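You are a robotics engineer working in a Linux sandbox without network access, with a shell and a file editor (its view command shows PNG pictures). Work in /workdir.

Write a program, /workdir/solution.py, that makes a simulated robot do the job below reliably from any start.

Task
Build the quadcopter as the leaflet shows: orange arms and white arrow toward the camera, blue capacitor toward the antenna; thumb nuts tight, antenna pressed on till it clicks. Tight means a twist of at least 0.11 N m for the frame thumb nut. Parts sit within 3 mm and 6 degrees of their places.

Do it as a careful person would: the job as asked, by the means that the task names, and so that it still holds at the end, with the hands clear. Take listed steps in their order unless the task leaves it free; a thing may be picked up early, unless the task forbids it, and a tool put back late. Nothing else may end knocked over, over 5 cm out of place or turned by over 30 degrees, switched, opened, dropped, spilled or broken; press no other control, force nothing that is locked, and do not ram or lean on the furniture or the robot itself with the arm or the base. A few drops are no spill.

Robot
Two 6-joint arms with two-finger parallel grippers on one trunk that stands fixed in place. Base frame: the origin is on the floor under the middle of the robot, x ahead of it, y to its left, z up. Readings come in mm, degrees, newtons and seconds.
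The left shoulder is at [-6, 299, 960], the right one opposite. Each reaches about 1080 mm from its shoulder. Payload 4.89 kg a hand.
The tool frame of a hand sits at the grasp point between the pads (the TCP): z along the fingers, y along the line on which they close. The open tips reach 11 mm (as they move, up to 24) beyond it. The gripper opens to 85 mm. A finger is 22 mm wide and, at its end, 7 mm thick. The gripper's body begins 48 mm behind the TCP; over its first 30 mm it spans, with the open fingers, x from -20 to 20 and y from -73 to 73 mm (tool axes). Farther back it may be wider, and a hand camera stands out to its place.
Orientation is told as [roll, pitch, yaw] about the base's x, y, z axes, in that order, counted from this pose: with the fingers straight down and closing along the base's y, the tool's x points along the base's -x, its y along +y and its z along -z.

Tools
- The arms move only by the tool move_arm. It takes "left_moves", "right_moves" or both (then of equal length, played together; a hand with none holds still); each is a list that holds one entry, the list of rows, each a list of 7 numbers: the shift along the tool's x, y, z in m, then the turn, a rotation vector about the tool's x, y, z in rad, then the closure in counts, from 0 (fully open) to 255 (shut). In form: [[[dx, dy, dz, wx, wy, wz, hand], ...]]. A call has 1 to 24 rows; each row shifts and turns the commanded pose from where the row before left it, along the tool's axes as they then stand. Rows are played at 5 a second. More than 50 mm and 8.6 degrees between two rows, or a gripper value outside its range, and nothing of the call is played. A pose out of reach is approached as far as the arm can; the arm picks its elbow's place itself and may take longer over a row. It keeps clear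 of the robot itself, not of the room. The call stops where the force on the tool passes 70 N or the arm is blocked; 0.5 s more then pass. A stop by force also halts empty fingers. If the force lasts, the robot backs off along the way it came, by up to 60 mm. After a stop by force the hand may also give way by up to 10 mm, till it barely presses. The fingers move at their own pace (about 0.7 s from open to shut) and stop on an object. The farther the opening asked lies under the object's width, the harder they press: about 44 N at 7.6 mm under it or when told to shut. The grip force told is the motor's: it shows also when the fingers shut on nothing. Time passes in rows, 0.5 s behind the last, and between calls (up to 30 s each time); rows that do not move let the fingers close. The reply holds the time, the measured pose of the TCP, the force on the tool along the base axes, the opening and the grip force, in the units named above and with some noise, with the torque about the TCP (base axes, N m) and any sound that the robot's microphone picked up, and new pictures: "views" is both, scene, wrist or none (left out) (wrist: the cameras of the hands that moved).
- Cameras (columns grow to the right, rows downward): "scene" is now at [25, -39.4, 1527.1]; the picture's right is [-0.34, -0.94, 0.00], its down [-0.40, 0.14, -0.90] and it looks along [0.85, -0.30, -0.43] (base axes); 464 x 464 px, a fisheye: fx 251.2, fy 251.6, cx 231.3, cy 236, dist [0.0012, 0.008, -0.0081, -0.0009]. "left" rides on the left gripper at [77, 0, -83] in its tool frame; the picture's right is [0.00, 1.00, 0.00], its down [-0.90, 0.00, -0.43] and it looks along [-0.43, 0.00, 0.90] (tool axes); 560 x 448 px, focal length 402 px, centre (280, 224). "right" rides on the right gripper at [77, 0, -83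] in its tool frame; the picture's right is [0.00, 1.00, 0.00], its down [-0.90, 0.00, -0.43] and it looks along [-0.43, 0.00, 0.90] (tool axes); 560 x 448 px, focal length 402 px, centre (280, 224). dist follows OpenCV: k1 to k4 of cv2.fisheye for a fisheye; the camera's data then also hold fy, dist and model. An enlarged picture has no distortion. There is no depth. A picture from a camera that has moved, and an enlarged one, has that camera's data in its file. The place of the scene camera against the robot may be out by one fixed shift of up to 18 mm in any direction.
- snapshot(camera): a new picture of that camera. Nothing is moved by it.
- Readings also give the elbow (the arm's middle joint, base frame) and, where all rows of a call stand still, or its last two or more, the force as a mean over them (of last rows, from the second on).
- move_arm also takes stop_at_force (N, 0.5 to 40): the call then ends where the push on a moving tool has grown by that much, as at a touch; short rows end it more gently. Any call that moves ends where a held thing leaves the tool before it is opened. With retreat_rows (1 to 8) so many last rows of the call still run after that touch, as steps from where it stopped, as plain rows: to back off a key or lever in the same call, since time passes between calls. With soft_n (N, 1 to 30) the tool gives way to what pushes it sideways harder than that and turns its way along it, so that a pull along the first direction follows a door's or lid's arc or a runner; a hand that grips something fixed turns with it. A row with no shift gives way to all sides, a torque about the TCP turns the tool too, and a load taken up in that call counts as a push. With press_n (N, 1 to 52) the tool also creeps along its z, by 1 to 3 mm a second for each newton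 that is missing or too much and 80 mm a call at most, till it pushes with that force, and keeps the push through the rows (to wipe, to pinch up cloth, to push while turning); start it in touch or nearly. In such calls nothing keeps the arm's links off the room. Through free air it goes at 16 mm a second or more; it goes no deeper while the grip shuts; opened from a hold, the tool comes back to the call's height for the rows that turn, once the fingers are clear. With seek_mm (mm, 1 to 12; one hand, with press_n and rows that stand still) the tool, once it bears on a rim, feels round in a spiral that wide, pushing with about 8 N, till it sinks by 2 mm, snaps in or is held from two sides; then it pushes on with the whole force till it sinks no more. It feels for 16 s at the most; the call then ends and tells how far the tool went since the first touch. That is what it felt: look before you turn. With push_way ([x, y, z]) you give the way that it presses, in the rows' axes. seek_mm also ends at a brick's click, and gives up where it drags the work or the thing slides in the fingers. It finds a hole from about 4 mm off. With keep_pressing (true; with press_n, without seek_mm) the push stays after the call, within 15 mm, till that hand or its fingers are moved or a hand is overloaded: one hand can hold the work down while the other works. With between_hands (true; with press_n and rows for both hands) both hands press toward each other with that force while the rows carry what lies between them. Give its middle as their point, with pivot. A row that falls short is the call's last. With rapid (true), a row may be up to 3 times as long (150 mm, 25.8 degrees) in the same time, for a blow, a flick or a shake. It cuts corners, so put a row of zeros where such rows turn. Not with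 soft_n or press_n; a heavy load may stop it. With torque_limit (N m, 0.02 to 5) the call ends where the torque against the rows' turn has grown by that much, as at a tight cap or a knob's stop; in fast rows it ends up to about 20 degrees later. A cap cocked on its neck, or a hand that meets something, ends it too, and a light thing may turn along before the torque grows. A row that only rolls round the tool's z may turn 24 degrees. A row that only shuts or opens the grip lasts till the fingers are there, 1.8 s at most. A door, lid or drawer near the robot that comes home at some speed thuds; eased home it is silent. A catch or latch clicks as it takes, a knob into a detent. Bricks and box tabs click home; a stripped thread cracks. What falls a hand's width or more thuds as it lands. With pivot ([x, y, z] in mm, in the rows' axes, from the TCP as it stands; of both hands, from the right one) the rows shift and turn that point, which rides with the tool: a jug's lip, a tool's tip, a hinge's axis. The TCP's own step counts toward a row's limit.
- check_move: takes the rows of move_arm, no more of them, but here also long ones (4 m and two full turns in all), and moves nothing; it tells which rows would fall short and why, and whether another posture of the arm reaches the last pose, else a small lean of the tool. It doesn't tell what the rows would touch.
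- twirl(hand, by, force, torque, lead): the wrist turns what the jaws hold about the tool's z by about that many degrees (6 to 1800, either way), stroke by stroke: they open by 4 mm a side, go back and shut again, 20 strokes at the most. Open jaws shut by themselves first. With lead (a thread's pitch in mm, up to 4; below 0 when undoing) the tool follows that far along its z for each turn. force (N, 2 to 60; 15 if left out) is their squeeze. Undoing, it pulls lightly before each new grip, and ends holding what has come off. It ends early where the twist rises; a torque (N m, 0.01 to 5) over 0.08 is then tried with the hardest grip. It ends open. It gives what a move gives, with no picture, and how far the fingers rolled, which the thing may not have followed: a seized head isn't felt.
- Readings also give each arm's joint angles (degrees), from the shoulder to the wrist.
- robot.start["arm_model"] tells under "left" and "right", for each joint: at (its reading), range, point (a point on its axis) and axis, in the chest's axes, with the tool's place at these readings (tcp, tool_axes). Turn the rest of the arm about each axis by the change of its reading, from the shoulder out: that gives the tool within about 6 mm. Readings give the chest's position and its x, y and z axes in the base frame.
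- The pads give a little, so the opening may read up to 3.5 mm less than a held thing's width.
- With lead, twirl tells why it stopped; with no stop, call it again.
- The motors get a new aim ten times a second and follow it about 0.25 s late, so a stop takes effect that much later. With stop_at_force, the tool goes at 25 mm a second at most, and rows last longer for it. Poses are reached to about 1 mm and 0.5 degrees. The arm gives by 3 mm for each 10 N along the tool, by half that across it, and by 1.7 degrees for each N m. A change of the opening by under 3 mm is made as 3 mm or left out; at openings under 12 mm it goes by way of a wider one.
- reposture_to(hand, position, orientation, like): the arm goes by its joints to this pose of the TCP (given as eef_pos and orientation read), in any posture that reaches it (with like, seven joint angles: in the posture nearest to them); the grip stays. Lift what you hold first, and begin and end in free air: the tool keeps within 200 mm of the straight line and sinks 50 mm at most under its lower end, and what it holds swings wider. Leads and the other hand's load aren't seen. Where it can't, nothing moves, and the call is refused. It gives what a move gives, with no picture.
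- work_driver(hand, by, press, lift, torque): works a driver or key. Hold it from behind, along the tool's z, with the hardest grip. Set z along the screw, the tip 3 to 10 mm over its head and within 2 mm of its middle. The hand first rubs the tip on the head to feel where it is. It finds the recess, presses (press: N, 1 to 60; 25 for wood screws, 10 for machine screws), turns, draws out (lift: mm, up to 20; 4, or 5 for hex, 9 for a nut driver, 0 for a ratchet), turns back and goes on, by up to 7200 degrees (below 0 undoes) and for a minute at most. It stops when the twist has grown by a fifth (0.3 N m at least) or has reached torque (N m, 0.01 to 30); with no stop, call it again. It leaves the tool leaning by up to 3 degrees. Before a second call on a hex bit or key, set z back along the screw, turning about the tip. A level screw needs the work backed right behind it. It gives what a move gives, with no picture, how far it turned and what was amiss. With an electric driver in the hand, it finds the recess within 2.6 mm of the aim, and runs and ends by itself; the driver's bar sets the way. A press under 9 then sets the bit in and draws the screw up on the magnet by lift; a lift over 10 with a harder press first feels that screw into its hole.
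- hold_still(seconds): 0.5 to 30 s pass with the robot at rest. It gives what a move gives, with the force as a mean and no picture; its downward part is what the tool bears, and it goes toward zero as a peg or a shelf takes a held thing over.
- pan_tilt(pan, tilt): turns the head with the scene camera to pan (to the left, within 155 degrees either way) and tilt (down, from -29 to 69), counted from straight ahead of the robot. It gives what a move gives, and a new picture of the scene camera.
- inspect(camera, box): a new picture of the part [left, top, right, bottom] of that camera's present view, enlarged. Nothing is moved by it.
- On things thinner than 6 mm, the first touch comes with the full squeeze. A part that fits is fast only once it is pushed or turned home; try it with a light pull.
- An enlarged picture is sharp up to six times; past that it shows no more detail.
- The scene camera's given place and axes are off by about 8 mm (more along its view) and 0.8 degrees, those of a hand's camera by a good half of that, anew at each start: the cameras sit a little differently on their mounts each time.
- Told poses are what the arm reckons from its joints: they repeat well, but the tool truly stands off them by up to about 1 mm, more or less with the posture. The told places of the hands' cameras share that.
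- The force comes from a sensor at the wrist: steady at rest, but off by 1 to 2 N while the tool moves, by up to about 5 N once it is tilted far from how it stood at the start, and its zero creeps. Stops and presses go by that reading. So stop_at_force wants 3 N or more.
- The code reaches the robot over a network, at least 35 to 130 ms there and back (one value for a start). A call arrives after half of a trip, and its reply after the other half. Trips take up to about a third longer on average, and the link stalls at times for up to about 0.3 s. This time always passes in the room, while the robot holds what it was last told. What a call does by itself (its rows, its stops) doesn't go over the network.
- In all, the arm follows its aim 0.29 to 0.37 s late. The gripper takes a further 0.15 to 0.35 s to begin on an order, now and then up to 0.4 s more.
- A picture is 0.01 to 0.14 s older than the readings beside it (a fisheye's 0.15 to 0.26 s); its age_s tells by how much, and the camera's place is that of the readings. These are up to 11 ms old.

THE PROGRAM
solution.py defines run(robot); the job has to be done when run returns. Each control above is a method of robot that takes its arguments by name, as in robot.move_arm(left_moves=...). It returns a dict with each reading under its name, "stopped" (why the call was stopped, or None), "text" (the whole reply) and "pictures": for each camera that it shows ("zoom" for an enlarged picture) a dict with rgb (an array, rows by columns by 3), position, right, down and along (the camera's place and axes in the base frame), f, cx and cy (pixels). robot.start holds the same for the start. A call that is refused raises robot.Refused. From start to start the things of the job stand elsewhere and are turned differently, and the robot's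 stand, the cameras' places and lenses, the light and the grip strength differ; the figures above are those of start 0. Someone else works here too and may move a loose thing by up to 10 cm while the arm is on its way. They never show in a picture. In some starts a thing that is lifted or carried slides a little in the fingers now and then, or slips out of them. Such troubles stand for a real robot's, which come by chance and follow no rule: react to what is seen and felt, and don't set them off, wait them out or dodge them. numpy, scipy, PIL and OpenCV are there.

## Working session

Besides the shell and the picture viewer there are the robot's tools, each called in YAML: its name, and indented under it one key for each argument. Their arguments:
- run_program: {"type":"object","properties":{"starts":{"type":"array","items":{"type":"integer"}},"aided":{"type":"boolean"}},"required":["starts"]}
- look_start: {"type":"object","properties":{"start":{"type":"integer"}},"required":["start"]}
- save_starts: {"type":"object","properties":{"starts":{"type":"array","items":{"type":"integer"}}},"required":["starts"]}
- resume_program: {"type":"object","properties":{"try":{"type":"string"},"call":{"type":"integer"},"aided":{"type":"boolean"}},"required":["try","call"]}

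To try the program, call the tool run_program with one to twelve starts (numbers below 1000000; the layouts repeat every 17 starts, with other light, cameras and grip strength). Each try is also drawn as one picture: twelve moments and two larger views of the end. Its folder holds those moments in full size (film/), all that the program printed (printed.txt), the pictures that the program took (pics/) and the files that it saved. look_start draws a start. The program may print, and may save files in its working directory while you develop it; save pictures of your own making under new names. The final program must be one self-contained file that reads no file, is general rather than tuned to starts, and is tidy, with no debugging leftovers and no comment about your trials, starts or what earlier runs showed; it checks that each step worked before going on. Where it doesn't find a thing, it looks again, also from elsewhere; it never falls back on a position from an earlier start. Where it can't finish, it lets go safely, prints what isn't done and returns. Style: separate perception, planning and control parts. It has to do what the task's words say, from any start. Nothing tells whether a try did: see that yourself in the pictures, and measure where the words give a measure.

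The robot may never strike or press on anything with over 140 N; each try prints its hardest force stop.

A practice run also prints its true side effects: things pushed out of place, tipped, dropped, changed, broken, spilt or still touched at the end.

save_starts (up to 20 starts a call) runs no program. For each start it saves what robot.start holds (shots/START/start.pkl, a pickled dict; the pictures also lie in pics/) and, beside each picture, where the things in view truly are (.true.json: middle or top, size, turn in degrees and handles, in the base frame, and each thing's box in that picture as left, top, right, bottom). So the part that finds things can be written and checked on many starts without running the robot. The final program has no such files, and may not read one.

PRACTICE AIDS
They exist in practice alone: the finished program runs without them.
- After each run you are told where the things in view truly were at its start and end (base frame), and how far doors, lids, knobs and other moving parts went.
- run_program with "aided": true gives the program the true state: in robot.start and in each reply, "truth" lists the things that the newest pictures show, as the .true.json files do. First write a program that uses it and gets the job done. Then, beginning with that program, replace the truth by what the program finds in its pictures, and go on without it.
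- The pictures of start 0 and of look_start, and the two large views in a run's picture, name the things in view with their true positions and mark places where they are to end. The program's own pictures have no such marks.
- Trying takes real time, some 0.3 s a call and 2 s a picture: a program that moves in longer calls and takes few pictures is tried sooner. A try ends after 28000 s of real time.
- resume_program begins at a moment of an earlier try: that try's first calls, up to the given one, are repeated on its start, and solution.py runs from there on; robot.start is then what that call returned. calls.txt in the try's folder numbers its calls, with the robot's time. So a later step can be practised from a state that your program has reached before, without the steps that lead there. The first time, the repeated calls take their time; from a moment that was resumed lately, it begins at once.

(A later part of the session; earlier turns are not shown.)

```bash
cd /workdir && cat src/c_vision.py src/cc_finding.py
```

```text
# ======================================================================================================
# Perception
# ======================================================================================================

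# How the surfaces look once the camera's colour cast is taken out; the first shade is the usual one.
SHADES = {
    "mat": [(78, 118, 97), (42, 68, 55)],
    "tray": [(178, 170, 150), (110, 104, 90)],
    "black": [(46, 46, 45), (26, 25, 24), (68, 68, 67)],
    "grey": [(135, 137, 138)],
    "white": [(232, 234, 228)],
    "steel": [(190, 190, 186), (150, 152, 148)],
    "orange": [(215, 115, 57), (145, 80, 44)],
    "teal": [(50, 145, 146), (48, 112, 113)],
    "red": [(165, 42, 35), (125, 32, 24), (82, 36, 28), (205, 55, 45), (135, 62, 52)],
    "crimson": [(168, 54, 72), (108, 42, 52), (215, 75, 100)],
    "gold": [(170, 132, 42), (120, 95, 42), (235, 205, 92), (245, 240, 180)],
    "yellow": [(190, 158, 62)],
    "purple": [(113, 78, 162), (80, 55, 120)],
    "blue": [(56, 75, 124), (53, 62, 92), (108, 118, 160)],
    "green": [(52, 91, 63)],
}
ALIKE = [{"gold", "yellow"}, {"mat", "green"}, {"white", "steel", "grey"}]
COLOUR_AXES = np.array([[1 / 3, 1 / 3, 1 / 3], [1, -1, 0], [0.5, 0.5, -1]]) * [[0.6], [1], [1]]


def tone(rgb):
    """Brightness and two colour opponents; their differences do not depend on exposure or colour cast."""
    return np.log(np.asarray(rgb, np.float32) + 12) @ COLOUR_AXES.T.astype(np.float32)


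def colour_step(inside, outside):
    """The direction in which the tone changes on passing from the outside colour to the inside one."""
    if "bore" in (inside, outside):
        return np.array([-1.0 if inside == "bore" else 1.0, 0, 0])
    beyond = tone([SHADES["mat"][0], SHADES["tray"][0]]).mean(0) if outside is None else tone(SHADES[outside][0])
    return unit(tone(SHADES[inside][0]) - beyond)


PICTURE = np.array([560.0, 448.0])
FOCAL = 401.5
CAMERA_MOUNT = shift(76.7, 0, -82.9) @ turn("y", -25.5) @ turn("z", 90)


@dataclass
class Eye:
    """What has been learnt about a hand's camera: how it sits on its mount, and its colour cast."""
    error: np.ndarray = field(default_factory=lambda: np.eye(4))
    gains: np.ndarray = field(default_factory=lambda: np.ones(3))


class View:
    """A picture, the place of the camera that took it, and the hand as it stood in the way."""

    def __init__(self, picture, eye, hand):
        left, _, right = np.linalg.svd(np.stack([picture[k] for k in ("right", "down", "along")], 1))
        self.told = pose(picture["position"], left @ right)
        self.eye = eye
        self.focal = float(picture["f"])
        self.centre = np.array([picture["cx"], picture["cy"]]) - 0.5
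        self.rgb = cv2.GaussianBlur(picture["rgb"].astype(np.float32) * np.float32(eye.gains), (0, 0), 0.7)
        self.size = np.array(self.rgb.shape[1::-1])
        self.hand = hand

    @property
    def pose(self):
        return self.told @ self.eye.error

    def project(self, points):
        local = place(inverse(self.pose), points)
        return self.centre + self.focal * local[..., :2] / np.maximum(local[..., 2:], 1.0)

    def rays(self, pixels):
        local = np.concatenate([(pixels - self.centre) / self.focal, np.ones(pixels.shape[:-1] + (1,))], -1)
        return unit(local) @ self.pose[:3, :3].T

    def on_plane(self, pixels, z):
        rays = self.rays(pixels)
        return self.pose[:3, 3] + rays * (z - self.pose[2, 3]) / np.minimum(rays[..., 2:], -1e-3)

    def holds(self, pixels, border=0):
        return ((pixels >= border) & (pixels <= self.size - 1 - border)).all(-1)

    def faces(self, body):
        """Whether any of the body lies within the picture."""
        return bool(self.holds(self.project(place(body.pose, body.shape.rough_skin))).any())

    def cast(self, pixels, bodies):
        """For each pixel: the range of what is met first, and its piece (None where nothing is)."""
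        rays = self.rays(pixels)
        nearest, met = np.full(len(rays), np.inf), np.full(len(rays), None, object)
        for body in bodies:
            origin, local = place(inverse(body.pose), self.pose[:3, 3]), rays @ body.pose[:3, :3]
            if not body.crossed_by(origin, local):
                continue
            for piece in body.pieces:
                reach = piece.entry(origin, local)
                closer = reach < nearest
                nearest[closer], met[closer] = reach[closer], piece
        return nearest, met

    def hand_mask(self, margin):
        mask = np.zeros(self.rgb.shape[:2], np.uint8)
        for piece in self.hand.pieces:
            corners = np.clip(self.project(place(self.hand.pose, piece.vertices)), -2e4, 2e4)
            cv2.fillConvexPoly(mask, cv2.convexHull(corners.astype(np.int32)), 1)
        return cv2.dilate(mask, np.ones((2 * margin + 1,) * 2, np.uint8)) > 0


@dataclass
class Contour:
    """Points of a body's colour edges as one view should show them."""
    points: np.ndarray      # in the body's frame
    normals: np.ndarray     # in the picture, pointing out of the piece
    steps: np.ndarray       # the change of tone to expect
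    weights: np.ndarray


def rims(piece, frame, view):
    """The closed lines that may show as edges: each with the sense of its outward normal, and whether it is
    the crease between a plate's lit top and its darker side."""
    pixels = view.project(place(frame, piece.vertices)).astype(np.float32)
    yield piece.vertices[cv2.convexHull(pixels, returnPoints=False).ravel()], 1, False
    if piece.holes:
        yield piece.vertices[piece.vertices[:, 2] == piece.high[2]], 1, True
    for hole in piece.holes:
        yield at_height(hole, piece.low[2]), -1, False
        yield at_height(hole, piece.high[2]), -1, False
        yield at_height(hole, piece.high[2]), -1, True


def expected_contour(view, body, others=(), spacing=5.0):
    """Walks round each piece and keeps the stretches that are in plain sight and part two colours."""
    points, normals, owners, creases = [], [], [], []
    for piece in (piece for piece in body.pieces if piece.traced):
        for line, sense, crease in rims(piece, body.pose, view):
            line = np.vstack([line, line[:1]])
            pixels = view.project(place(body.pose, line))
            sides = np.diff(pixels, axis=0)
            run = np.r_[0, np.cumsum(np.linalg.norm(sides, axis=1) + 1e-9)]
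            count = int(np.clip(run[-1] / spacing, 8, 1500))
            marks = (np.arange(count) + 0.5) * run[-1] / count
            side = np.searchsorted(run, marks) - 1
            share = (marks - run[side]) / (run[side + 1] - run[side])
            area = (pixels[:-1, 0] * sides[:, 1] - pixels[:-1, 1] * sides[:, 0]).sum()
            points.append(line[side] + share[:, None] * (line[side + 1] - line[side]))
            normals.append(unit(sides[side, ::-1] * (1, -1)) * np.sign(area) * sense)
            owners += [piece] * count
            creases += [crease] * count
    pixels = view.project(place(body.pose, np.vstack(points)))
    shown = view.holds(pixels, 4)
    points, normals, pixels = np.vstack(points)[shown], np.vstack(normals)[shown], pixels[shown]
    owners, creases = np.array(owners, object)[shown], np.array(creases)[shown]
    ranges = np.linalg.norm(place(body.pose, points) - view.pose[:3, 3], axis=1)
    probes = np.vstack([pixels + step * normals for step in (-0.6, 0.6, -2.5, 2.5)])
    reach, met = (a.reshape(4, -1) for a in view.cast(probes, [body, view.hand, *others]))
    keep, steps = [], []
    for i, piece in enumerate(owners):
        inside, outside, deep_inside, far_outside = (None if m is None else m.colour for m in met[:, i])
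        plain = met[0, i] is piece and deep_inside == inside and reach[1, i] > ranges[i] - 0.5
        if plain and creases[i] and met[3, i] is piece:
            keep.append(i)
            steps.append((inside, "bore"))
        elif plain and not creases[i] and not {outside, far_outside} & {inside, "metal", "hand"}:
            keep.append(i)
            steps.append((inside, outside))
    table = {pair: colour_step(*pair) for pair in set(steps)}
    weights = np.minimum(spacing * ranges[keep] / view.focal / 3.0, 1.0)
    return Contour(points[keep], normals[keep], np.array([table[pair] for pair in steps]).reshape(-1, 3), weights)


def find_edges(view, frame, contour, reach):
    """Looks along each normal for the expected change of tone; gives the pixels and which were found."""
    world = place(frame, contour.points)
    pixels = view.project(world)
    scale = view.focal / np.linalg.norm(world - view.pose[:3, 3], axis=1)
    limit = np.maximum(reach * scale, 2.0)
    span = int(min(limit.max(), 70)) + 4
    offsets = np.arange(-span, span + 1)
    profile = 0
    for aside in (-1.5, 0, 1.5):
        middle = pixels + aside * contour.normals[:, ::-1] * (1, -1)
        grid = (middle[:, None] + offsets[:, None] * contour.normals[:, None]).astype(np.float32)
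        profile = profile + cv2.remap(view.rgb, grid, None, cv2.INTER_LINEAR, borderMode=cv2.BORDER_REPLICATE) / 3
    along = np.einsum("nkc,nc->nk", tone(profile), contour.steps)
    contrast = along[:, :-4] - along[:, 4:]
    slope = np.linalg.norm(profile[:, 2:] - profile[:, :-2], axis=2)
    before, here, after, offsets = slope[:, :-2], slope[:, 1:-1], slope[:, 2:], offsets[2:-2]
    valid = (here >= before) & (here > after) & (contrast > 0.07) & (np.abs(offsets) <= limit[:, None])
    merit = valid * np.minimum(contrast, 0.4) * np.exp(-0.7 * (offsets / limit[:, None]) ** 2)
    best = (np.arange(len(merit)), merit.argmax(1))
    bend = np.minimum(before[best] - 2 * here[best] + after[best], -1e-6)
    offset = offsets[best[1]] + np.clip(0.5 * (before[best] - after[best]) / bend, -0.5, 0.5)
    return pixels + offset[:, None] * contour.normals, merit[best] > 0, np.minimum(contrast[best] / 0.25, 1.0)


def edge_terms(view, frame, contour, targets):
    """Edge misses in mm, how they change with a shift and turn of the body and of the camera, and mm per pixel."""
    world = place(frame, contour.points)
    local = (world - view.pose[:3, 3]) @ view.pose[:3, :3]
    pixel_size = local[:, 2] / view.focal
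    misses = ((view.project(world) - targets) * contour.normals).sum(1) * pixel_size
    in_camera = np.c_[contour.normals, -(contour.normals * local[:, :2]).sum(1) / local[:, 2]]
    in_world = in_camera @ view.pose[:3, :3].T
    by_body = np.c_[in_world, np.cross(world - frame[:3, 3], in_world)]
    return misses, by_body, -np.c_[in_camera, np.cross(local, in_camera)], pixel_size


def belief(shifts, turns, axes=np.eye(3)):
    """How firmly a pose is held to its guess, from the doubt in mm along and in degrees about these axes."""
    frame = np.kron(np.eye(2), axes[:3, :3])
    return frame @ np.diag(np.r_[np.broadcast_to(shifts, 3), np.radians(np.broadcast_to(turns, 3))] ** -2.0) @ frame.T


MOUNT_BELIEF = belief((3, 3, 7), 0.5)
SWELL = 0.4     # pixels


def departure(frame, guess):
    return np.r_[frame[:3, 3] - guess[:3, 3], to_vector(frame[:3, :3] @ guess[:3, :3].T)]


@dataclass
class Fit:
    pose: np.ndarray
    support: float      # the share of the expected edges that lie where they should
    length: float       # how much edge that is, in mm
    doubt: np.ndarray   # the standard errors of the pose


def fit_bodies(bodies, views, beliefs, reaches, others=(), calibrate=False):
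    """Moves the bodies till their edges match the views. With calibrate, the camera's mount is fitted too.
    Blur and bevels make things look a little fatter or thinner, so each body's swell is fitted as well."""
    guesses, frames, swells = [body.pose for body in bodies], [body.pose for body in bodies], np.zeros(len(bodies))
    eye, count = views[0].eye, 6 * len(bodies)
    prior = block_diag(*beliefs, MOUNT_BELIEF * (1 if calibrate else 1e12), np.eye(len(bodies)) / SWELL ** 2)
    for reach in reaches:
        matches = []
        for view, (k, body) in itertools.product(views, enumerate(bodies)):
            rest = [other.at(frame) for other, frame in zip(bodies, frames) if other is not body]
            contour = expected_contour(view, body.at(frames[k]), [*rest, *others], 5.0 if reach < 1.5 else 8.0)
            if len(contour.points):
                matches.append((view, k, contour, *find_edges(view, frames[k], contour, reach)))
        for narrowing in (0.6, 0.4, 0.3, 0.2, 0.2):
            drift = [departure(frame, guess) for frame, guess in zip(frames, guesses)]
            normal = prior.copy()
            pull = prior @ np.r_[np.ravel(drift), departure(eye.error, np.eye(4)) * calibrate, swells]
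            agreed, expected = np.zeros(len(bodies)), np.full(len(bodies), 1e-6)
            for view, k, contour, targets, found, clarity in matches:
                misses, by_body, by_camera, pixel_size = edge_terms(view, frames[k], contour, targets)
                misses += swells[k] * pixel_size
                noise = np.hypot(0.12, 0.4 * pixel_size)
                weight = found * clarity * contour.weights / (1 + (misses / np.maximum(narrowing * reach, noise)) ** 2)
                jacobian = np.zeros((len(misses), len(prior)))
                jacobian[:, 6 * k:6 * k + 6], jacobian[:, count:count + 6] = by_body, by_camera
                jacobian[:, count + 6 + k] = pixel_size
                normal += jacobian.T @ (jacobian * (weight / noise ** 2)[:, None])
                pull += jacobian.T @ (weight / noise ** 2 * misses)
                agreed[k] += contour.weights[found & (np.abs(misses) < 2.5 * noise)].sum()
                expected[k] += contour.weights.sum()
            step = -np.linalg.solve(normal, pull)
            *steps, mount_step = step[:count + 6].reshape(-1, 6)
            frames = [pose(f[:3, 3] + s[:3], from_vector(s[3:]) @ f[:3, :3]) for f, s in zip(frames, steps)]
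            swells += step[count + 6:]
            if calibrate:
                eye.error = eye.error @ pose(mount_step[:3], from_vector(mount_step[3:]))
    doubts = np.sqrt(np.diag(np.linalg.inv(normal)))[:count].reshape(-1, 6)
    DEV['swell'] = swells  #dev
    return [Fit(f, a / e, 3 * a, d) for f, a, e, d in zip(frames, agreed, expected, doubts)]


def fit_body(body, views, firmness, reaches, others=()):
    return fit_bodies([body], views, [firmness], reaches, others)[0]


COLOURS = [*SHADES, "metal", "bore"]
BLANK, UNTOLD = 255, COLOURS.index("green")     # in a sketch: nothing, and what cannot be told from the mat


def colour_chances(rgb):
    """For each colour and pixel, the chance that the pixel shows that colour."""
    tones = tone(rgb) / np.float32((0.17, 0.11, 0.13))
    weights = []
    for shades in SHADES.values():
        gaps = [((tones - centre) ** 2).sum(-1) for centre in tone(shades) / np.float32((0.17, 0.11, 0.13))]
        weights.append((1 + np.min(gaps, 0) / 4) ** -4)
    own = dict(zip(SHADES, weights / (np.sum(weights, 0) + 1e-3)))
    chances = {name: sum(own[n] for n in next((group for group in ALIKE if name in group), [name])) for name in own}
    return chances | dict.fromkeys(("metal", "bore"), 1 - chances["mat"] - chances["tray"])


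def evenly_exposed(rgb):
    """The picture, brightened or darkened till the mat and the trays have their usual shades."""
    sample = rgb[::6, ::6]
    chances = colour_chances(sample)
    ratios = np.concatenate([sample[chances[name] > 0.8][:, 1] / SHADES[name][0][1] for name in ("mat", "tray")])
    return rgb / np.float32(np.percentile(ratios, 60)) if len(ratios) > 200 else rgb


def colour_gains(pictures):
    """The factors that take a camera's colour cast out, from the green of the mat in its pictures."""
    rgb = np.vstack([picture[::4, ::4].reshape(-1, 3) for picture in pictures]).astype(float)
    green = (rgb[:, 1] > 1.15 * rgb[:, 0]) & (rgb[:, 1] > rgb[:, 2]) & (rgb[:, 1] > 50)
    if green.sum() < 200:
        raise Trouble("the bench's mat is not in sight")
    gains = SHADES["mat"][0] / np.median(rgb[green], 0)
    return gains / gains[1]


@dataclass
class Match:
    """How well a body explains a view, in shares of the body's area."""
    pose: np.ndarray
    area: float = 0.0       # in square mm
    in_sight: float = 0.0
    agreement: float = 0.0  # what has the body's colours
    bare: float = 0.0       # what shows the bare bench instead
    gain: float = 0.0       # the agreement that no known part accounts for, less what is bare
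    key: float = 0.0        # the agreement within the pieces of its key colour

    @property
    def merit(self):
        return self.gain * self.area ** 0.75

    @property
    def convincing(self):
        return self.in_sight > 0.5 and self.agreement - self.bare > 0.25 and self.gain > 0.15 and self.key > 0.3


class Sight:
    """A view sorted into colours at about a pixel per mm, and how much of it the known things explain."""

    def __init__(self, view, outline=None):
        self.view = view
        middle = view.on_plane(view.size / 2, TABLE_Z)
        self.scale = float(np.clip(np.linalg.norm(middle - view.pose[:3, 3]) / view.focal / 0.7, 0.1, 1))
        rgb = cv2.resize(view.rgb, None, fx=self.scale, fy=self.scale, interpolation=cv2.INTER_AREA)
        self.chances = colour_chances(evenly_exposed(rgb))
        self.clear = cv2.resize(np.float32(~view.hand_mask(3)), rgb.shape[1::-1], interpolation=cv2.INTER_NEAREST)
        if outline is not None:
            pixels = np.stack(np.meshgrid(*map(np.arange, rgb.shape[1::-1])), -1)
            self.clear *= inset(outline, view.on_plane(self.to_view(pixels), TABLE_Z)) > 1
        self.bare = self.chances["mat"] + self.chances["tray"]
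        self.open = self.clear.copy()      # what no known part explains
        self.found_patches = {}

    def to_view(self, pixels):
        return (pixels + 0.5) / self.scale - 0.5

    def project(self, points):
        return (self.view.project(points) + 0.5) * self.scale - 0.5

    def pixels_per_mm(self, point):
        return self.scale * self.view.focal / np.linalg.norm(point - self.view.pose[:3, 3], axis=-1)

    def sketch(self, body):
        """The body's colours as the view should show them, and the pixel of that picture's top left corner."""
        world = body.vertices()
        pixels = np.clip(self.project(world), -300, np.array(self.clear.shape[::-1]) + 300)
        corner = np.floor(pixels.min(0)).astype(int)
        canvas = np.full((np.ceil(pixels.max(0)).astype(int) - corner + 1)[::-1], BLANK, np.uint8)
        points = np.int32((pixels - corner) * 8)
        starts = np.cumsum([0] + [len(piece.vertices) for piece in body.pieces])
        for k in np.argsort(np.maximum.reduceat(world[:, 2], starts[:-1]), kind="stable"):
            piece = body.pieces[k]
            rim = cv2.convexHull(points[starts[k]:starts[k + 1]])
            cv2.fillConvexPoly(canvas, rim, COLOURS.index(piece.colour), shift=3)
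            for hole in piece.holes:
                if np.ptp(hole, axis=0).min() > 8:
                    rim = self.project(place(body.pose, at_height(hole, piece.high[2])))
                    cv2.fillConvexPoly(canvas, np.int32((rim - corner) * 8), BLANK, shift=3)
        return canvas, corner

    def claim(self, body):
        """Counts the body as known."""
        self.found_patches = {}
        canvas, corner = self.sketch(body)
        canvas = cut_out(canvas, -corner, self.clear.shape, BLANK)
        for number in np.unique(canvas[canvas != BLANK]):
            area = cv2.dilate(np.uint8(canvas == number), np.ones((3, 3), np.uint8)) > 0
            self.open[area] *= np.clip(1 - 1.5 * self.chances[COLOURS[number]][area], 0, 1)

    def blank_out(self, body):
        canvas, corner = self.sketch(body)
        area = np.uint8(cut_out(canvas, -corner, self.clear.shape, BLANK) != BLANK)
        self.clear *= cv2.dilate(area, np.ones((7, 7), np.uint8)) == 0
        self.open *= self.clear

    def match(self, body, reach=0.0):
        """The best match for the body when it is shifted along the bench by up to reach."""
        canvas, corner = self.sketch(body)
        span = int(reach * self.pixels_per_mm(body.centre))
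        corner, size = corner - span, np.add(canvas.shape, 2 * span)
        clear, unexplained, bare = (cut_out(image, corner, size) for image in (self.clear, self.open, self.bare))
        stencils = {COLOURS[n]: np.float32(canvas == n) for n in np.unique(canvas) if n not in (BLANK, UNTOLD)}
        if not stencils:
            return Match(body.pose)
        chances = {name: cut_out(self.chances[name], corner, size) for name in stencils}
        gains = sum(cv2.matchTemplate(chances[name] * unexplained - bare * clear, stencil, cv2.TM_CCORR)
                    for name, stencil in stencils.items())
        row, column = np.unravel_index(np.argmax(gains), gains.shape)
        window = np.s_[row:row + canvas.shape[0], column:column + canvas.shape[1]]
        whole = sum(stencils.values())
        area, seen = whole.sum(), clear[window] * whole
        shares = {name: (chances[name][window] * stencil * seen).sum() for name, stencil in stencils.items()}
        key = getattr(body.shape, "key_colour", None)
        pixel = self.to_view(self.project(body.centre) + (column - span, row - span))
        moved = shift(*(self.view.on_plane(pixel, body.centre[2]) - body.centre)) @ body.pose
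        return Match(moved, area / self.pixels_per_mm(body.centre) ** 2, seen.sum() / area, sum(shares.values()) / area,
                     (bare[window] * seen).sum() / area, gains[row, column] / area,
                     shares[key] / stencils[key].sum() if key in shares else 0.0)

    def best_match(self, shape, poses, reach, step):
        """The best match near any of the poses, whose headings lie that step apart."""
        matches = sorted((self.match(Body(shape, frame), reach) for frame in poses), key=lambda match: -match.merit)[:4]
        while step > 2:
            step /= 2
            matches = [max(match, *(self.match(Body(shape, spun(match.pose, shape.centre, angle)), 3)
                                    for angle in (step, -step)), key=lambda match: match.merit) for match in matches]
        return max(matches, key=lambda match: match.merit)

    def patches(self, kind):
        """The pixels in the middles of the unexplained patches that have the kind's key colour."""
        colour = kind.key_colour
        if colour not in self.found_patches:
            mask = np.uint8(self.chances[colour] * self.open > 0.5)
            if colour == "black":
                mask = cv2.morphologyEx(mask, cv2.MORPH_OPEN, np.ones((5, 5), np.uint8))
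            _, _, stats, middles = cv2.connectedComponentsWithStats(mask)
            middles = self.to_view(middles[1:])
            areas = stats[1:, cv2.CC_STAT_AREA] / self.pixels_per_mm(self.view.on_plane(middles, TABLE_Z)) ** 2
            self.found_patches[colour] = middles, areas
        middles, areas = self.found_patches[colour]
        return [tuple(middle) for middle in middles[areas > 15 + 0.05 * np.prod((kind.key.high - kind.key.low)[:2])]]


def cut_out(image, corner, size, fill=0):
    """The part of the image with this top left corner (column, row) and size (rows, columns)."""
    result = np.full(size, fill, image.dtype)
    low, high = np.maximum(corner[::-1], 0), np.minimum(corner[::-1] + size, image.shape)
    if (high > low).all():
        (top, left), (bottom, right) = low - corner[::-1], high - corner[::-1]
        result[top:bottom, left:right] = image[low[0]:high[0], low[1]:high[1]]
    return result


def inset(outline, points):
    """How far the points lie inside an outline, given as lines that have it on their negative side."""
    return -(np.asarray(points)[..., :2] @ outline[:, :2].T + outline[:, 2]).max(-1)
```

```bash
cd /workdir && cat src/ce_fixtures.py src/d_bench.py src/e_kinematics.py src/f_planning.py
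```

```text
class Mosaic:
    """The mat and the pale things on it as several views show them, on a plan of the bench."""

    CELL = 2.0

    def __init__(self, views):
        self.grid = np.moveaxis(np.mgrid[400:1400:self.CELL, -1100:600:self.CELL], 0, -1)
        points = np.dstack([self.grid, np.full(self.grid.shape[:2], TABLE_Z + 3)])
        total = 0
        for view in views:
            sight = Sight(view)
            layers = np.dstack([sight.chances["mat"], sight.chances["tray"] + sight.chances["white"],
                                np.ones_like(sight.clear)]) * sight.clear[..., None]
            total = total + cv2.remap(layers, np.float32(sight.project(points)), None, cv2.INTER_LINEAR)
        self.mat, self.pale = np.moveaxis(total[..., :2] / np.maximum(total[..., 2:], 0.5), -1, 0)

    def outline(self):
        """The mat's edge, as lines that have it on their negative side."""
        green = ndimage.binary_opening(self.mat > 0.5, np.ones((7, 7)))
        corners = cv2.convexHull(np.float32(self.grid[green]))
        return ConvexHull(cv2.approxPolyDP(corners, 3, True)[:, 0]).equations

    def tray(self, kind, side):
        """The tray in the left (1) or right (-1) part of the bench: a pale oblong with the mat round it."""
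        offsets = np.moveaxis(np.mgrid[-100:101, -100:101], 0, -1) * self.CELL
        middle = np.average(self.grid[..., 1], weights=self.mat)
        best = (0.0, None)
        for angle in np.arange(-30, 30, 1.5):
            depth = (kind.high[:2] - np.abs(offsets @ turn("z", angle)[:2, :2])).min(-1)
            stencil = np.float32(np.sign(depth) * (np.abs(depth) < 16))
            scores = cv2.filter2D(self.pale - self.mat, -1, stencil / np.abs(stencil).sum(), borderType=0)
            scores[side * (self.grid[..., 1] - middle) < 0] = 0
            if scores.max() > best[0]:
                best = scores.max(), shift(*self.grid.reshape(-1, 2)[scores.argmax()], TABLE_Z) @ turn("z", angle)
        log("   tray", best[0], fmt(best[1]))  #dev
        return Body(kind, best[1]) if best[0] > 0.35 else None

    def leaflet(self, trays):
        """The leaflet, from the straight line along which its pale face rises from the mat."""
        foot = (np.roll(self.mat, 2, 0) > 0.5) & (self.mat < 0.5) & (np.roll(self.pale, -3, 0) > 0.5)
        points = self.grid[foot]
        for tray in trays:
            local = (points - tray.pose[:2, 3]) @ tray.pose[:2, :2]
            points = points[(np.abs(local) > tray.shape.high[:2] + 12).any(1)]
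        best = (0, None)
        for angle in np.arange(-30, 30, 0.5) if len(points) else ():
            depths, across = (points @ turn("z", angle)[:2, :2]).T
            near = np.abs(depths - np.sort(depths)[::5, None]) < 4
            line = near[near.sum(1).argmax()]
            if line.sum() > best[0]:
                middle = np.percentile(across[line], (1, 99)).mean()
                best = line.sum(), turn("z", angle) @ shift(depths[line].mean(), middle, TABLE_Z)
                DEV['ends'] = np.ptp(np.percentile(across[line], (1, 99)))  #dev
        return Body(LEAFLET, best[1]) if best[0] > 60 else None


@dataclass(eq=False)
class Part(Body):
    """A part of the kit. Its seat is its pose on the bottom plate, once it has been fitted."""
    seat: np.ndarray = None

    @property
    def kind(self):
        return self.shape


class Bench:
    """What is known of the things on the bench."""

    def __init__(self):
        self.outline = None     # of the mat, as lines that have it on their negative side
        self.fixtures = []      # the trays and the leaflet
        self.loose = []
        self.fitted = []
        self.plate = None
        self.drone_shape = BOTTOM_PLATE

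    def drone(self):
        return Body(self.drone_shape, self.plate.pose)

    def bodies(self, but=()):
        drone = [] if self.plate is None or self.plate in but else [self.drone()]
        return drone + [body for body in self.fixtures + self.loose if body not in but]

    def add_to_drone(self, part, seat):
        """From now on the part is seen as one with the bottom plate. Arms have too much play to steer by."""
        self.loose.remove(part)
        self.fitted.append(part)
        part.seat = seat
        steady = part.kind not in (ORANGE_ARM, TEAL_ARM)
        self.drone_shape = Shape(self.drone_shape.pieces + [piece.moved(seat, steady) for piece in part.pieces])

    def floor(self, points):
        """The height of the mat, or of a tray's floor, under the points."""
        heights = np.full(np.shape(points)[:-1], TABLE_Z)
        for tray in (body for body in self.fixtures if body.shape is not LEAFLET):
            local = (np.asarray(points)[..., :2] - tray.pose[:2, 3]) @ tray.pose[:2, :2]
            heights = np.where((np.abs(local) < tray.shape.high[:2]).all(-1), TABLE_Z + TRAY_FLOOR, heights)
        return heights

    def sight(self, view, held=()):
        """A sight of the view in which the leaflet and the things in the hand are left out."""
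        sight = Sight(view, self.outline)
        for body in [*held, *(body for body in self.fixtures if body.shape is LEAFLET)]:
            sight.blank_out(body)
        return sight

    def locate(self, sight, kind, pixel):
        """The best match for a part of this kind that shows its key colour at about this pixel."""
        found = []
        for rest in kind.rests:
            key = place(rest, kind.key.centre)
            floor = self.floor(sight.view.on_plane(pixel, TABLE_Z + key[2])) + kind.perch
            spot = shift(*sight.view.on_plane(pixel, floor + key[2]))
            span = 360 // len(kind.turns) if lean(rest) % 180 < 45 else 360
            step = 12 if span > 90 else 0
            poses = [spot @ turn("z", angle) @ shift(*-key) @ rest for angle in range(0, span, step or span)]
            found.append(sight.best_match(kind, poses, np.clip(kind.key.radius, 8, 45), step))
        return max(found, key=lambda match: match.merit * (1.25 if match is found[0] else 1))

    def discover(self, sights, kinds, confirmed):
        """Finds parts of these kinds in what is not yet explained, the clearest first, as far as the kit has them."""
        found, tried = [], {}
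        while True:
            counted = [part.kind for part in self.fitted + confirmed + found]
            options = {}
            for sight, kind in itertools.product(sights, kinds):
                for patch in sight.patches(kind) if counted.count(kind) < KIT[kind] else ():
                    if (sight, kind, patch) not in tried:
                        tried[sight, kind, patch] = self.locate(sight, kind, np.array(patch))
                        m = tried[sight, kind, patch]  #dev
                        log("   cand", sights.index(sight), kind.name, fmt(m.pose), "g", m.gain, "a", m.agreement, "b", m.bare, "k", m.key, "s", m.in_sight, m.merit) if DEV.get('v') else 0  #dev
                    if tried[sight, kind, patch].convincing:
                        options[sight, kind, patch] = tried[sight, kind, patch]
            if not options:
                return found
            sight, kind, _ = best = max(options, key=lambda option: options[option].merit)
            part = Part(kind, options[best].pose)
            tried[best] = sight.match(part)
            if tried[best].merit > 0.9 * options[best].merit and tried[best].convincing:
                found.append(part)
                for other in (other for other in sights if other.view.faces(part)):
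                    other.claim(part.at(other.match(part, 0 if other is sight else 10).pose))
                tried[best] = sight.match(part)
                tried[best].gain = 0

    def review(self, views):
        """Brings the loose parts in line with some views: keeps those that they confirm, drops those that are
        gone and adds new ones. Tells whether anything has changed."""
        sights, before = [self.sight(view) for view in views], list(self.loose)
        confirmed, doubtful = [self.plate] if self.plate else [], {}
        for body in self.bodies(but=self.fixtures):
            seen = {sight: sight.match(body, 4) for sight in sights if sight.view.faces(body)}
            best = max(seen.values(), key=lambda match: match.in_sight, default=None)
            if body in self.loose and best and best.in_sight > 0.3:
                if best.agreement - best.bare < 0.45 * best.in_sight:
                    doubtful[body] = best
                    continue
                confirmed.append(body)
                if best.in_sight > 0.8 and distance(best.pose, body.pose) > 2:
                    body.pose = best.pose
            for sight, match in seen.items():
                sight.claim(body.at(match.pose))
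        new = self.discover(sights, [ORANGE_ARM, TEAL_ARM], confirmed)
        new += self.discover(sights, [kind for kind in KIT if kind not in (ORANGE_ARM, TEAL_ARM)], confirmed)
        gone = [part for part, match in doubtful.items() if match.bare > 0.45 * match.in_sight]
        gone += [part for part, other in itertools.product(self.loose, new) if part.kind is other.kind
                 and part not in confirmed and np.linalg.norm(part.centre - other.centre) < part.kind.radius]
        self.loose = [part for part in self.loose if part not in gone] + new
        return self.loose != before


# ======================================================================================================
# Planning
# ======================================================================================================

class Kinematics:
    """One arm as a chain of six joints, the last of which rolls the tool about its z axis."""

    ELBOW = 2
    SPAN = 920.0    # from the base to the wrist's centre, at most

    def __init__(self, model, chest):
        self.used = [i for i, (low, high) in enumerate(model["range"]) if high > low]
        self.rest = np.array(model["at"])[self.used]
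        self.limits = np.array(model["range"])[self.used] + (4, -4)
        self.limits[self.ELBOW, 0] = 24
        self.points = place(chest, np.array(model["point"])[self.used])
        self.axes = unit(np.array(model["axis"])[self.used] @ chest[:3, :3].T)
        self.tool = chest @ pose(model["tcp"], np.array(model["tool_axes"]).T)
        self.base = self.points[0]
        self.wrist = place(inverse(self.tool), self.points[4:5]) * UP

    def chain(self, angles):
        """For rows of joint angles: the tool's poses, and each joint's point and axis."""
        frames, points, axes = np.tile(np.eye(4), (len(angles), 1, 1)), [], []
        for point, axis, change in zip(self.points, self.axes, np.radians(angles - self.rest).T):
            points.append(frames[:, :3, :3] @ point + frames[:, :3, 3])
            axes.append(frames[:, :3, :3] @ axis)
            step = np.tile(np.eye(4), (len(angles), 1, 1))
            step[:, :3, :3] = from_vector(change[:, None] * axis)
            step[:, :3, 3] = point - step[:, :3, :3] @ point
            frames = frames @ step
        return frames @ self.tool, np.stack(points, 1), np.stack(axes, 1)

    def solve(self, targets):
        """The joint angles for each tool pose, and whether the arm reaches it with room to spare."""
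        targets = np.asarray(targets).reshape(-1, 4, 4)
        angles = np.tile(self.rest, (len(targets), 1))
        for _ in range(14):
            tools, points, axes = self.chain(angles)
            along = tools[:, None, :3, 2]
            miss = np.c_[targets[:, :3, 3] - tools[:, :3, 3], 300 * (targets[:, :3, 2] - tools[:, :3, 2])]
            effect = np.concatenate([np.cross(axes, tools[:, None, :3, 3] - points), 300 * np.cross(axes, along)], 2)
            step = np.linalg.solve(effect @ effect.transpose(0, 2, 1) + 30 * np.eye(6), effect @ miss[..., None])
            step = np.degrees(step[..., 0])
            angles += step / np.maximum(np.abs(step).max(1, keepdims=True) / 25, 1)
            angles[:, :5] = np.clip(angles[:, :5], *self.limits[:5].T)
        across = np.cross(tools[:, :3, 0], targets[:, :3, 0])
        roll = np.arctan2((across * axes[:, 5]).sum(1), (tools[:, :3, 0] * targets[:, :3, 0]).sum(1))
        angles[:, 5] = (angles[:, 5] + np.degrees(roll) + 180) % 360 - 180
        return angles, (np.linalg.norm(miss, axis=1) < 1) & (np.abs(angles[:, 5]) < self.limits[5, 1])

    def reaches(self, targets):
        return self.solve(targets)[1]

    def may_reach(self, targets):
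        """A quick test that lets through all that the arm reaches: is the wrist near enough?"""
        return np.linalg.norm(place_all(targets, self.wrist)[:, 0] - self.base, axis=1) < self.SPAN

    def route(self, start, goal):
        """Poses along the straight line from start to goal, turning the way that the joints allow."""
        first, last = self.solve([start, goal])[0]
        shares = np.linspace(0, 1, int(np.abs(last - first).max() / 30) + 2)[1:-1, None]
        rotations = self.chain(first + shares * (last - first))[0][:, :3, :3] if len(shares) else []
        positions = start[:3, 3] + shares * (goal[:3, 3] - start[:3, 3])
        return [pose(position, rotation) for position, rotation in zip(positions, rotations)] + [goal]


class Relief:
    """The heights of what stands on the bench, on a grid of 1 mm. Hands and parts come down from above."""

    CORNER = np.array([350.0, -1150.0])
    SIZE = np.array([1100, 1850])

    def __init__(self, bodies):
        self.heights = np.full(self.SIZE, TABLE_Z, np.float32)
        for body in bodies:
            points = place(body.pose, body.shape.skin)
            np.maximum.at(self.heights, self.cells(points), points[:, 2].astype(np.float32))
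        self.widened = {}

    def cells(self, points):
        cells = np.clip(np.rint(points[..., :2] - self.CORNER).astype(int), 0, self.SIZE - 1)
        return cells[..., 0], cells[..., 1]

    def widened_by(self, margin):
        if margin not in self.widened:
            outline = cv2.MORPH_ELLIPSE if margin < 7 else cv2.MORPH_RECT
            self.widened[margin] = cv2.dilate(self.heights, cv2.getStructuringElement(outline, (2 * margin + 1,) * 2))
        return self.widened[margin]

    def height(self, points, margin):
        """The top of whatever lies within the margin of each point, seen from above."""
        return self.widened_by(margin)[self.cells(points)]

    def gap(self, frames, points, margin):
        """For each frame, how far these points of it stay above everything."""
        world = place_all(frames, points)
        return (world[..., 2] - self.height(world, margin)).min(1)

    def room(self, points, above):
        """How far each point is, seen from above, from anything that is higher than that."""
        return cv2.distanceTransform(np.uint8(self.widened_by(2) <= above), cv2.DIST_L2, 5)[self.cells(points)]


@lru_cache(maxsize=None)
def hand_skin(width, play):
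    """Points on the pads as they close on this width from play mm a side, and on the rest of the hand."""
    pieces = hand_pieces(min(width + 2 * play, FULLY_OPEN), width)
    return (thinned(np.vstack([piece.surface(3.0) for piece in pieces[:2]]), 2.5),
            thinned(np.vstack([piece.surface(12.0) for piece in pieces[2:]]), 12.0))


GRIP_PLAYS = {5.0: 0.0, 2.5: 1.0}     # how far the pads stand off a part before they close, and the cost of each
RELEASE_PLAY = 2.5
LIFT = 70.0
RELAY_COST = 2.0


def tool_costs(kinematics, relief, tools, width, play):
    """What it costs for the hand to come down to each of these poses; infinite where it cannot."""
    pads, rest = hand_skin(width, play)
    costs = np.full(len(tools), np.inf)
    free = np.flatnonzero((-tools[:, 2, 2] > np.cos(np.radians(55))) & kinematics.may_reach(tools))
    gaps = relief.gap(tools[free], pads, 2)
    free, gaps = free[gaps > 0.5], gaps[gaps > 0.5]
    if len(free):
        angles, reached = kinematics.solve(tools[free])
        reached &= kinematics.reaches(shift(z=LIFT) @ tools[free]) & (relief.gap(tools[free], rest, 9) > 2)
        strain = (angles[:, 5] / 170) ** 2 * 0.6 + np.maximum(40 - angles[:, kinematics.ELBOW], 0) / 25
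        squeeze = np.maximum(1.5 - gaps, 0) + 1.2 * (relief.gap(tools[free], pads, 4) < 0.5)
        costs[free] = np.where(reached, strain + squeeze, np.inf)
    return costs


class Stances:
    """For each of some poses of a part and each of some grips: the cheapest way for a hand to stand there,
    with the part's pose turned so that the grip applies, and the play of the pads."""

    def __init__(self, hand, relief, kind, poses, grip_list, plays):
        self.grips = grip_list
        turned_poses = np.reshape(poses, (-1, 1, 4, 4)) @ kind.turns
        costs = np.full((len(turned_poses), len(grip_list), len(kind.turns), len(plays)), np.inf)
        for width, (n, (play, extra)) in itertools.product({g.width for g in grip_list}, enumerate(plays.items())):
            chosen = [k for k, grip in enumerate(grip_list) if grip.width == width]
            tools = turned_poses[:, None] @ np.array([grip_list[k].tool for k in chosen])[:, None]
            flat = tool_costs(hand.kinematics, relief, tools.reshape(-1, 4, 4), width, play)
            costs[..., n][:, chosen] = flat.reshape(tools.shape[:3]) + extra
        costs = costs.reshape(*costs.shape[:2], len(kind.turns) * len(plays))
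        turn_index, play_index = np.divmod(costs.argmin(2), len(plays))
        self.costs = costs.min(2)
        self.poses = turned_poses[np.arange(len(turned_poses))[:, None], turn_index]
        self.plays = np.array(list(plays))[play_index]

    def cheapest_grips(self, count=10):
        totals = self.costs[0] + [grip.cost for grip in self.grips]
        return [self.grips[k] for k in np.argsort(totals)[:count] if np.isfinite(totals[k])]


@dataclass
class Transfer:
    """One hand brings a part from start to goal without letting go. The grip applies to both poses."""
    cost: float
    hand: object
    part: Part
    grip: Grip
    play: float
    start: np.ndarray
    goal: np.ndarray
    final: bool = False     # whether the goal is the part's seat


class Planner:
    """Plans the moves of one part, among the other things as they now lie."""

    def __init__(self, bench, part):
        self.bench, self.part, self.kind = bench, part, part.kind
        self.relief = Relief(bench.bodies(but=[part]))

    def taking(self, hand, poses, grip_list):
        return Stances(hand, self.relief, self.kind, poses, grip_list, GRIP_PLAYS)

    def leaving(self, hand, poses, grip_list):
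        return Stances(hand, self.relief, self.kind, poses, grip_list, {RELEASE_PLAY: 0.0})

    def transfer(self, hand, taking, leaving, extra=0.0):
        """The cheapest transfer to any of the poses of leaving, each of which may have an extra cost."""
        totals = taking.costs + leaving.costs + [grip.cost for grip in taking.grips] + np.reshape(extra, (-1, 1))
        if not np.isfinite(totals).any():
            return None
        i, k = np.unravel_index(totals.argmin(), totals.shape)
        return Transfer(totals[i, k], hand, self.part, taking.grips[k], taking.plays[0, k], taking.poses[0, k],
                        leaving.poses[i, k])

    def direct(self, hand, goal, grip_list):
        return self.transfer(hand, self.taking(hand, self.part.pose, grip_list), self.leaving(hand, goal, grip_list))

    def free_spots(self, hands):
        """Places where the part can stand on a flat floor, away from the drone and within easy reach of these
        hands, the best first. Each is a set of poses with different headings, with a cost."""
        others = self.bench.bodies(but=[self.part]) + [Body(FINISHED_DRONE, self.bench.plate.pose)]
        relief = Relief(others)
        grid = np.mgrid[500:1100:15, -800:400:15].reshape(2, -1).T.astype(float)
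        reach = np.max([np.linalg.norm(grid - hand.kinematics.base[:2], axis=1) for hand in hands], axis=0)
        room = np.minimum(relief.room(grid, TABLE_Z + TRAY_FLOOR + 1), inset(self.bench.outline, grid) - 15)
        costs = (np.maximum(reach - 800, 0) / 60 + np.linalg.norm(grid - self.part.centre[:2], axis=1) / 400
                 + np.maximum(35 - room, 0) / 20)
        rest = shift(*-place(self.kind.rests[0], self.kind.centre)[:2]) @ self.kind.rests[0]
        headings = np.array(ROUND[:1] if self.kind.round else ROUND) @ rest
        for k in (k for k in np.argsort(costs) if room[k] > 10):
            floor = self.bench.floor(grid[k])
            poses = shift(*grid[k], floor) @ headings
            points = place_all(poses, self.kind.rough_skin)
            free = (relief.height(points, 6).max(1) < floor + 1) & (inset(self.bench.outline, points).min(1) > 15)
            if free.any():
                yield poses[free], costs[k]

    def aside(self, hand, helpers=(), onward=lambda poses: 0.0):
        """The cheapest transfer to a free spot. Onward gives the cost of going on from poses there."""
        grip_list = self.taking(hand, self.part.pose, self.kind.grips).cheapest_grips()
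        if not grip_list:
            return None
        taking, found = self.taking(hand, self.part.pose, grip_list), []
        for poses, cost in itertools.islice(self.free_spots([hand, *helpers]), 60):
            found.append(self.transfer(hand, taking, self.leaving(hand, poses, grip_list), cost + onward(poses)))
            if sum(map(bool, found)) >= 8:
                break
        return cheapest(found)

    def toward(self, fitter, helper, goal):
        """The next transfer on the part's way to its seat: straight there, or to a spot where the fitting hand
        can get a better grip on it."""
        fitting = [grip for grip in self.kind.grips if grip.fits]
        direct = self.direct(fitter, goal, fitting)
        seat_grips = self.leaving(fitter, goal, fitting).cheapest_grips()
        if direct:
            direct.final = True
        if not seat_grips or direct and direct.cost < RELAY_COST + 1.5:
            return direct
        seating = self.leaving(fitter, goal, seat_grips).costs + [grip.cost for grip in seat_grips]

        def onward(poses):
            return (self.taking(fitter, poses, seat_grips).costs + seating).min(1) + RELAY_COST

        return cheapest([direct, self.aside(fitter, (), onward), self.aside(helper, [fitter], onward)])


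def cheapest(transfers):
    return min(filter(None, transfers), key=lambda transfer: transfer.cost, default=None)


def building_sites(bench, kinematics):
    """Poses for the bottom plate at which the whole drone has room and is in easy reach, the best first."""
    outline = thinned(FINISHED_DRONE.rough_skin * (1, 1, 0), 12.0)
    seats = np.array([seat[:3, 3] for _, seat in LEAFLET_STEPS])
    grid = np.mgrid[600:1000:10, -450:0:10].reshape(2, -1).T
    poses = np.array([bench.plate.pose] + [shift(x, y, TABLE_Z) @ spin for x, y in grid for spin in ROUND])
    reach = np.linalg.norm(place_all(poses, seats)[..., :2] - kinematics.base[:2], axis=2).max(1)
    points = place_all(poses, outline)
    room = np.minimum(Relief(bench.fixtures).room(points, TABLE_Z + 1), inset(bench.outline, points)).min(1)
    blocked = Relief(bench.loose).room(points, TABLE_Z + 1).min(1)
    costs = np.maximum(reach - 740, 0) / 40 + np.maximum(30 - room, 0) / 6 + np.clip(25 - blocked, 0, 20) / 6
    costs += np.abs((heading(poses) - heading(bench.plate.pose) + 180) % 360 - 180) / 180
    costs[0] -= 1.0
    return [poses[k] for k in np.argsort(costs) if room[k] > 6]
```

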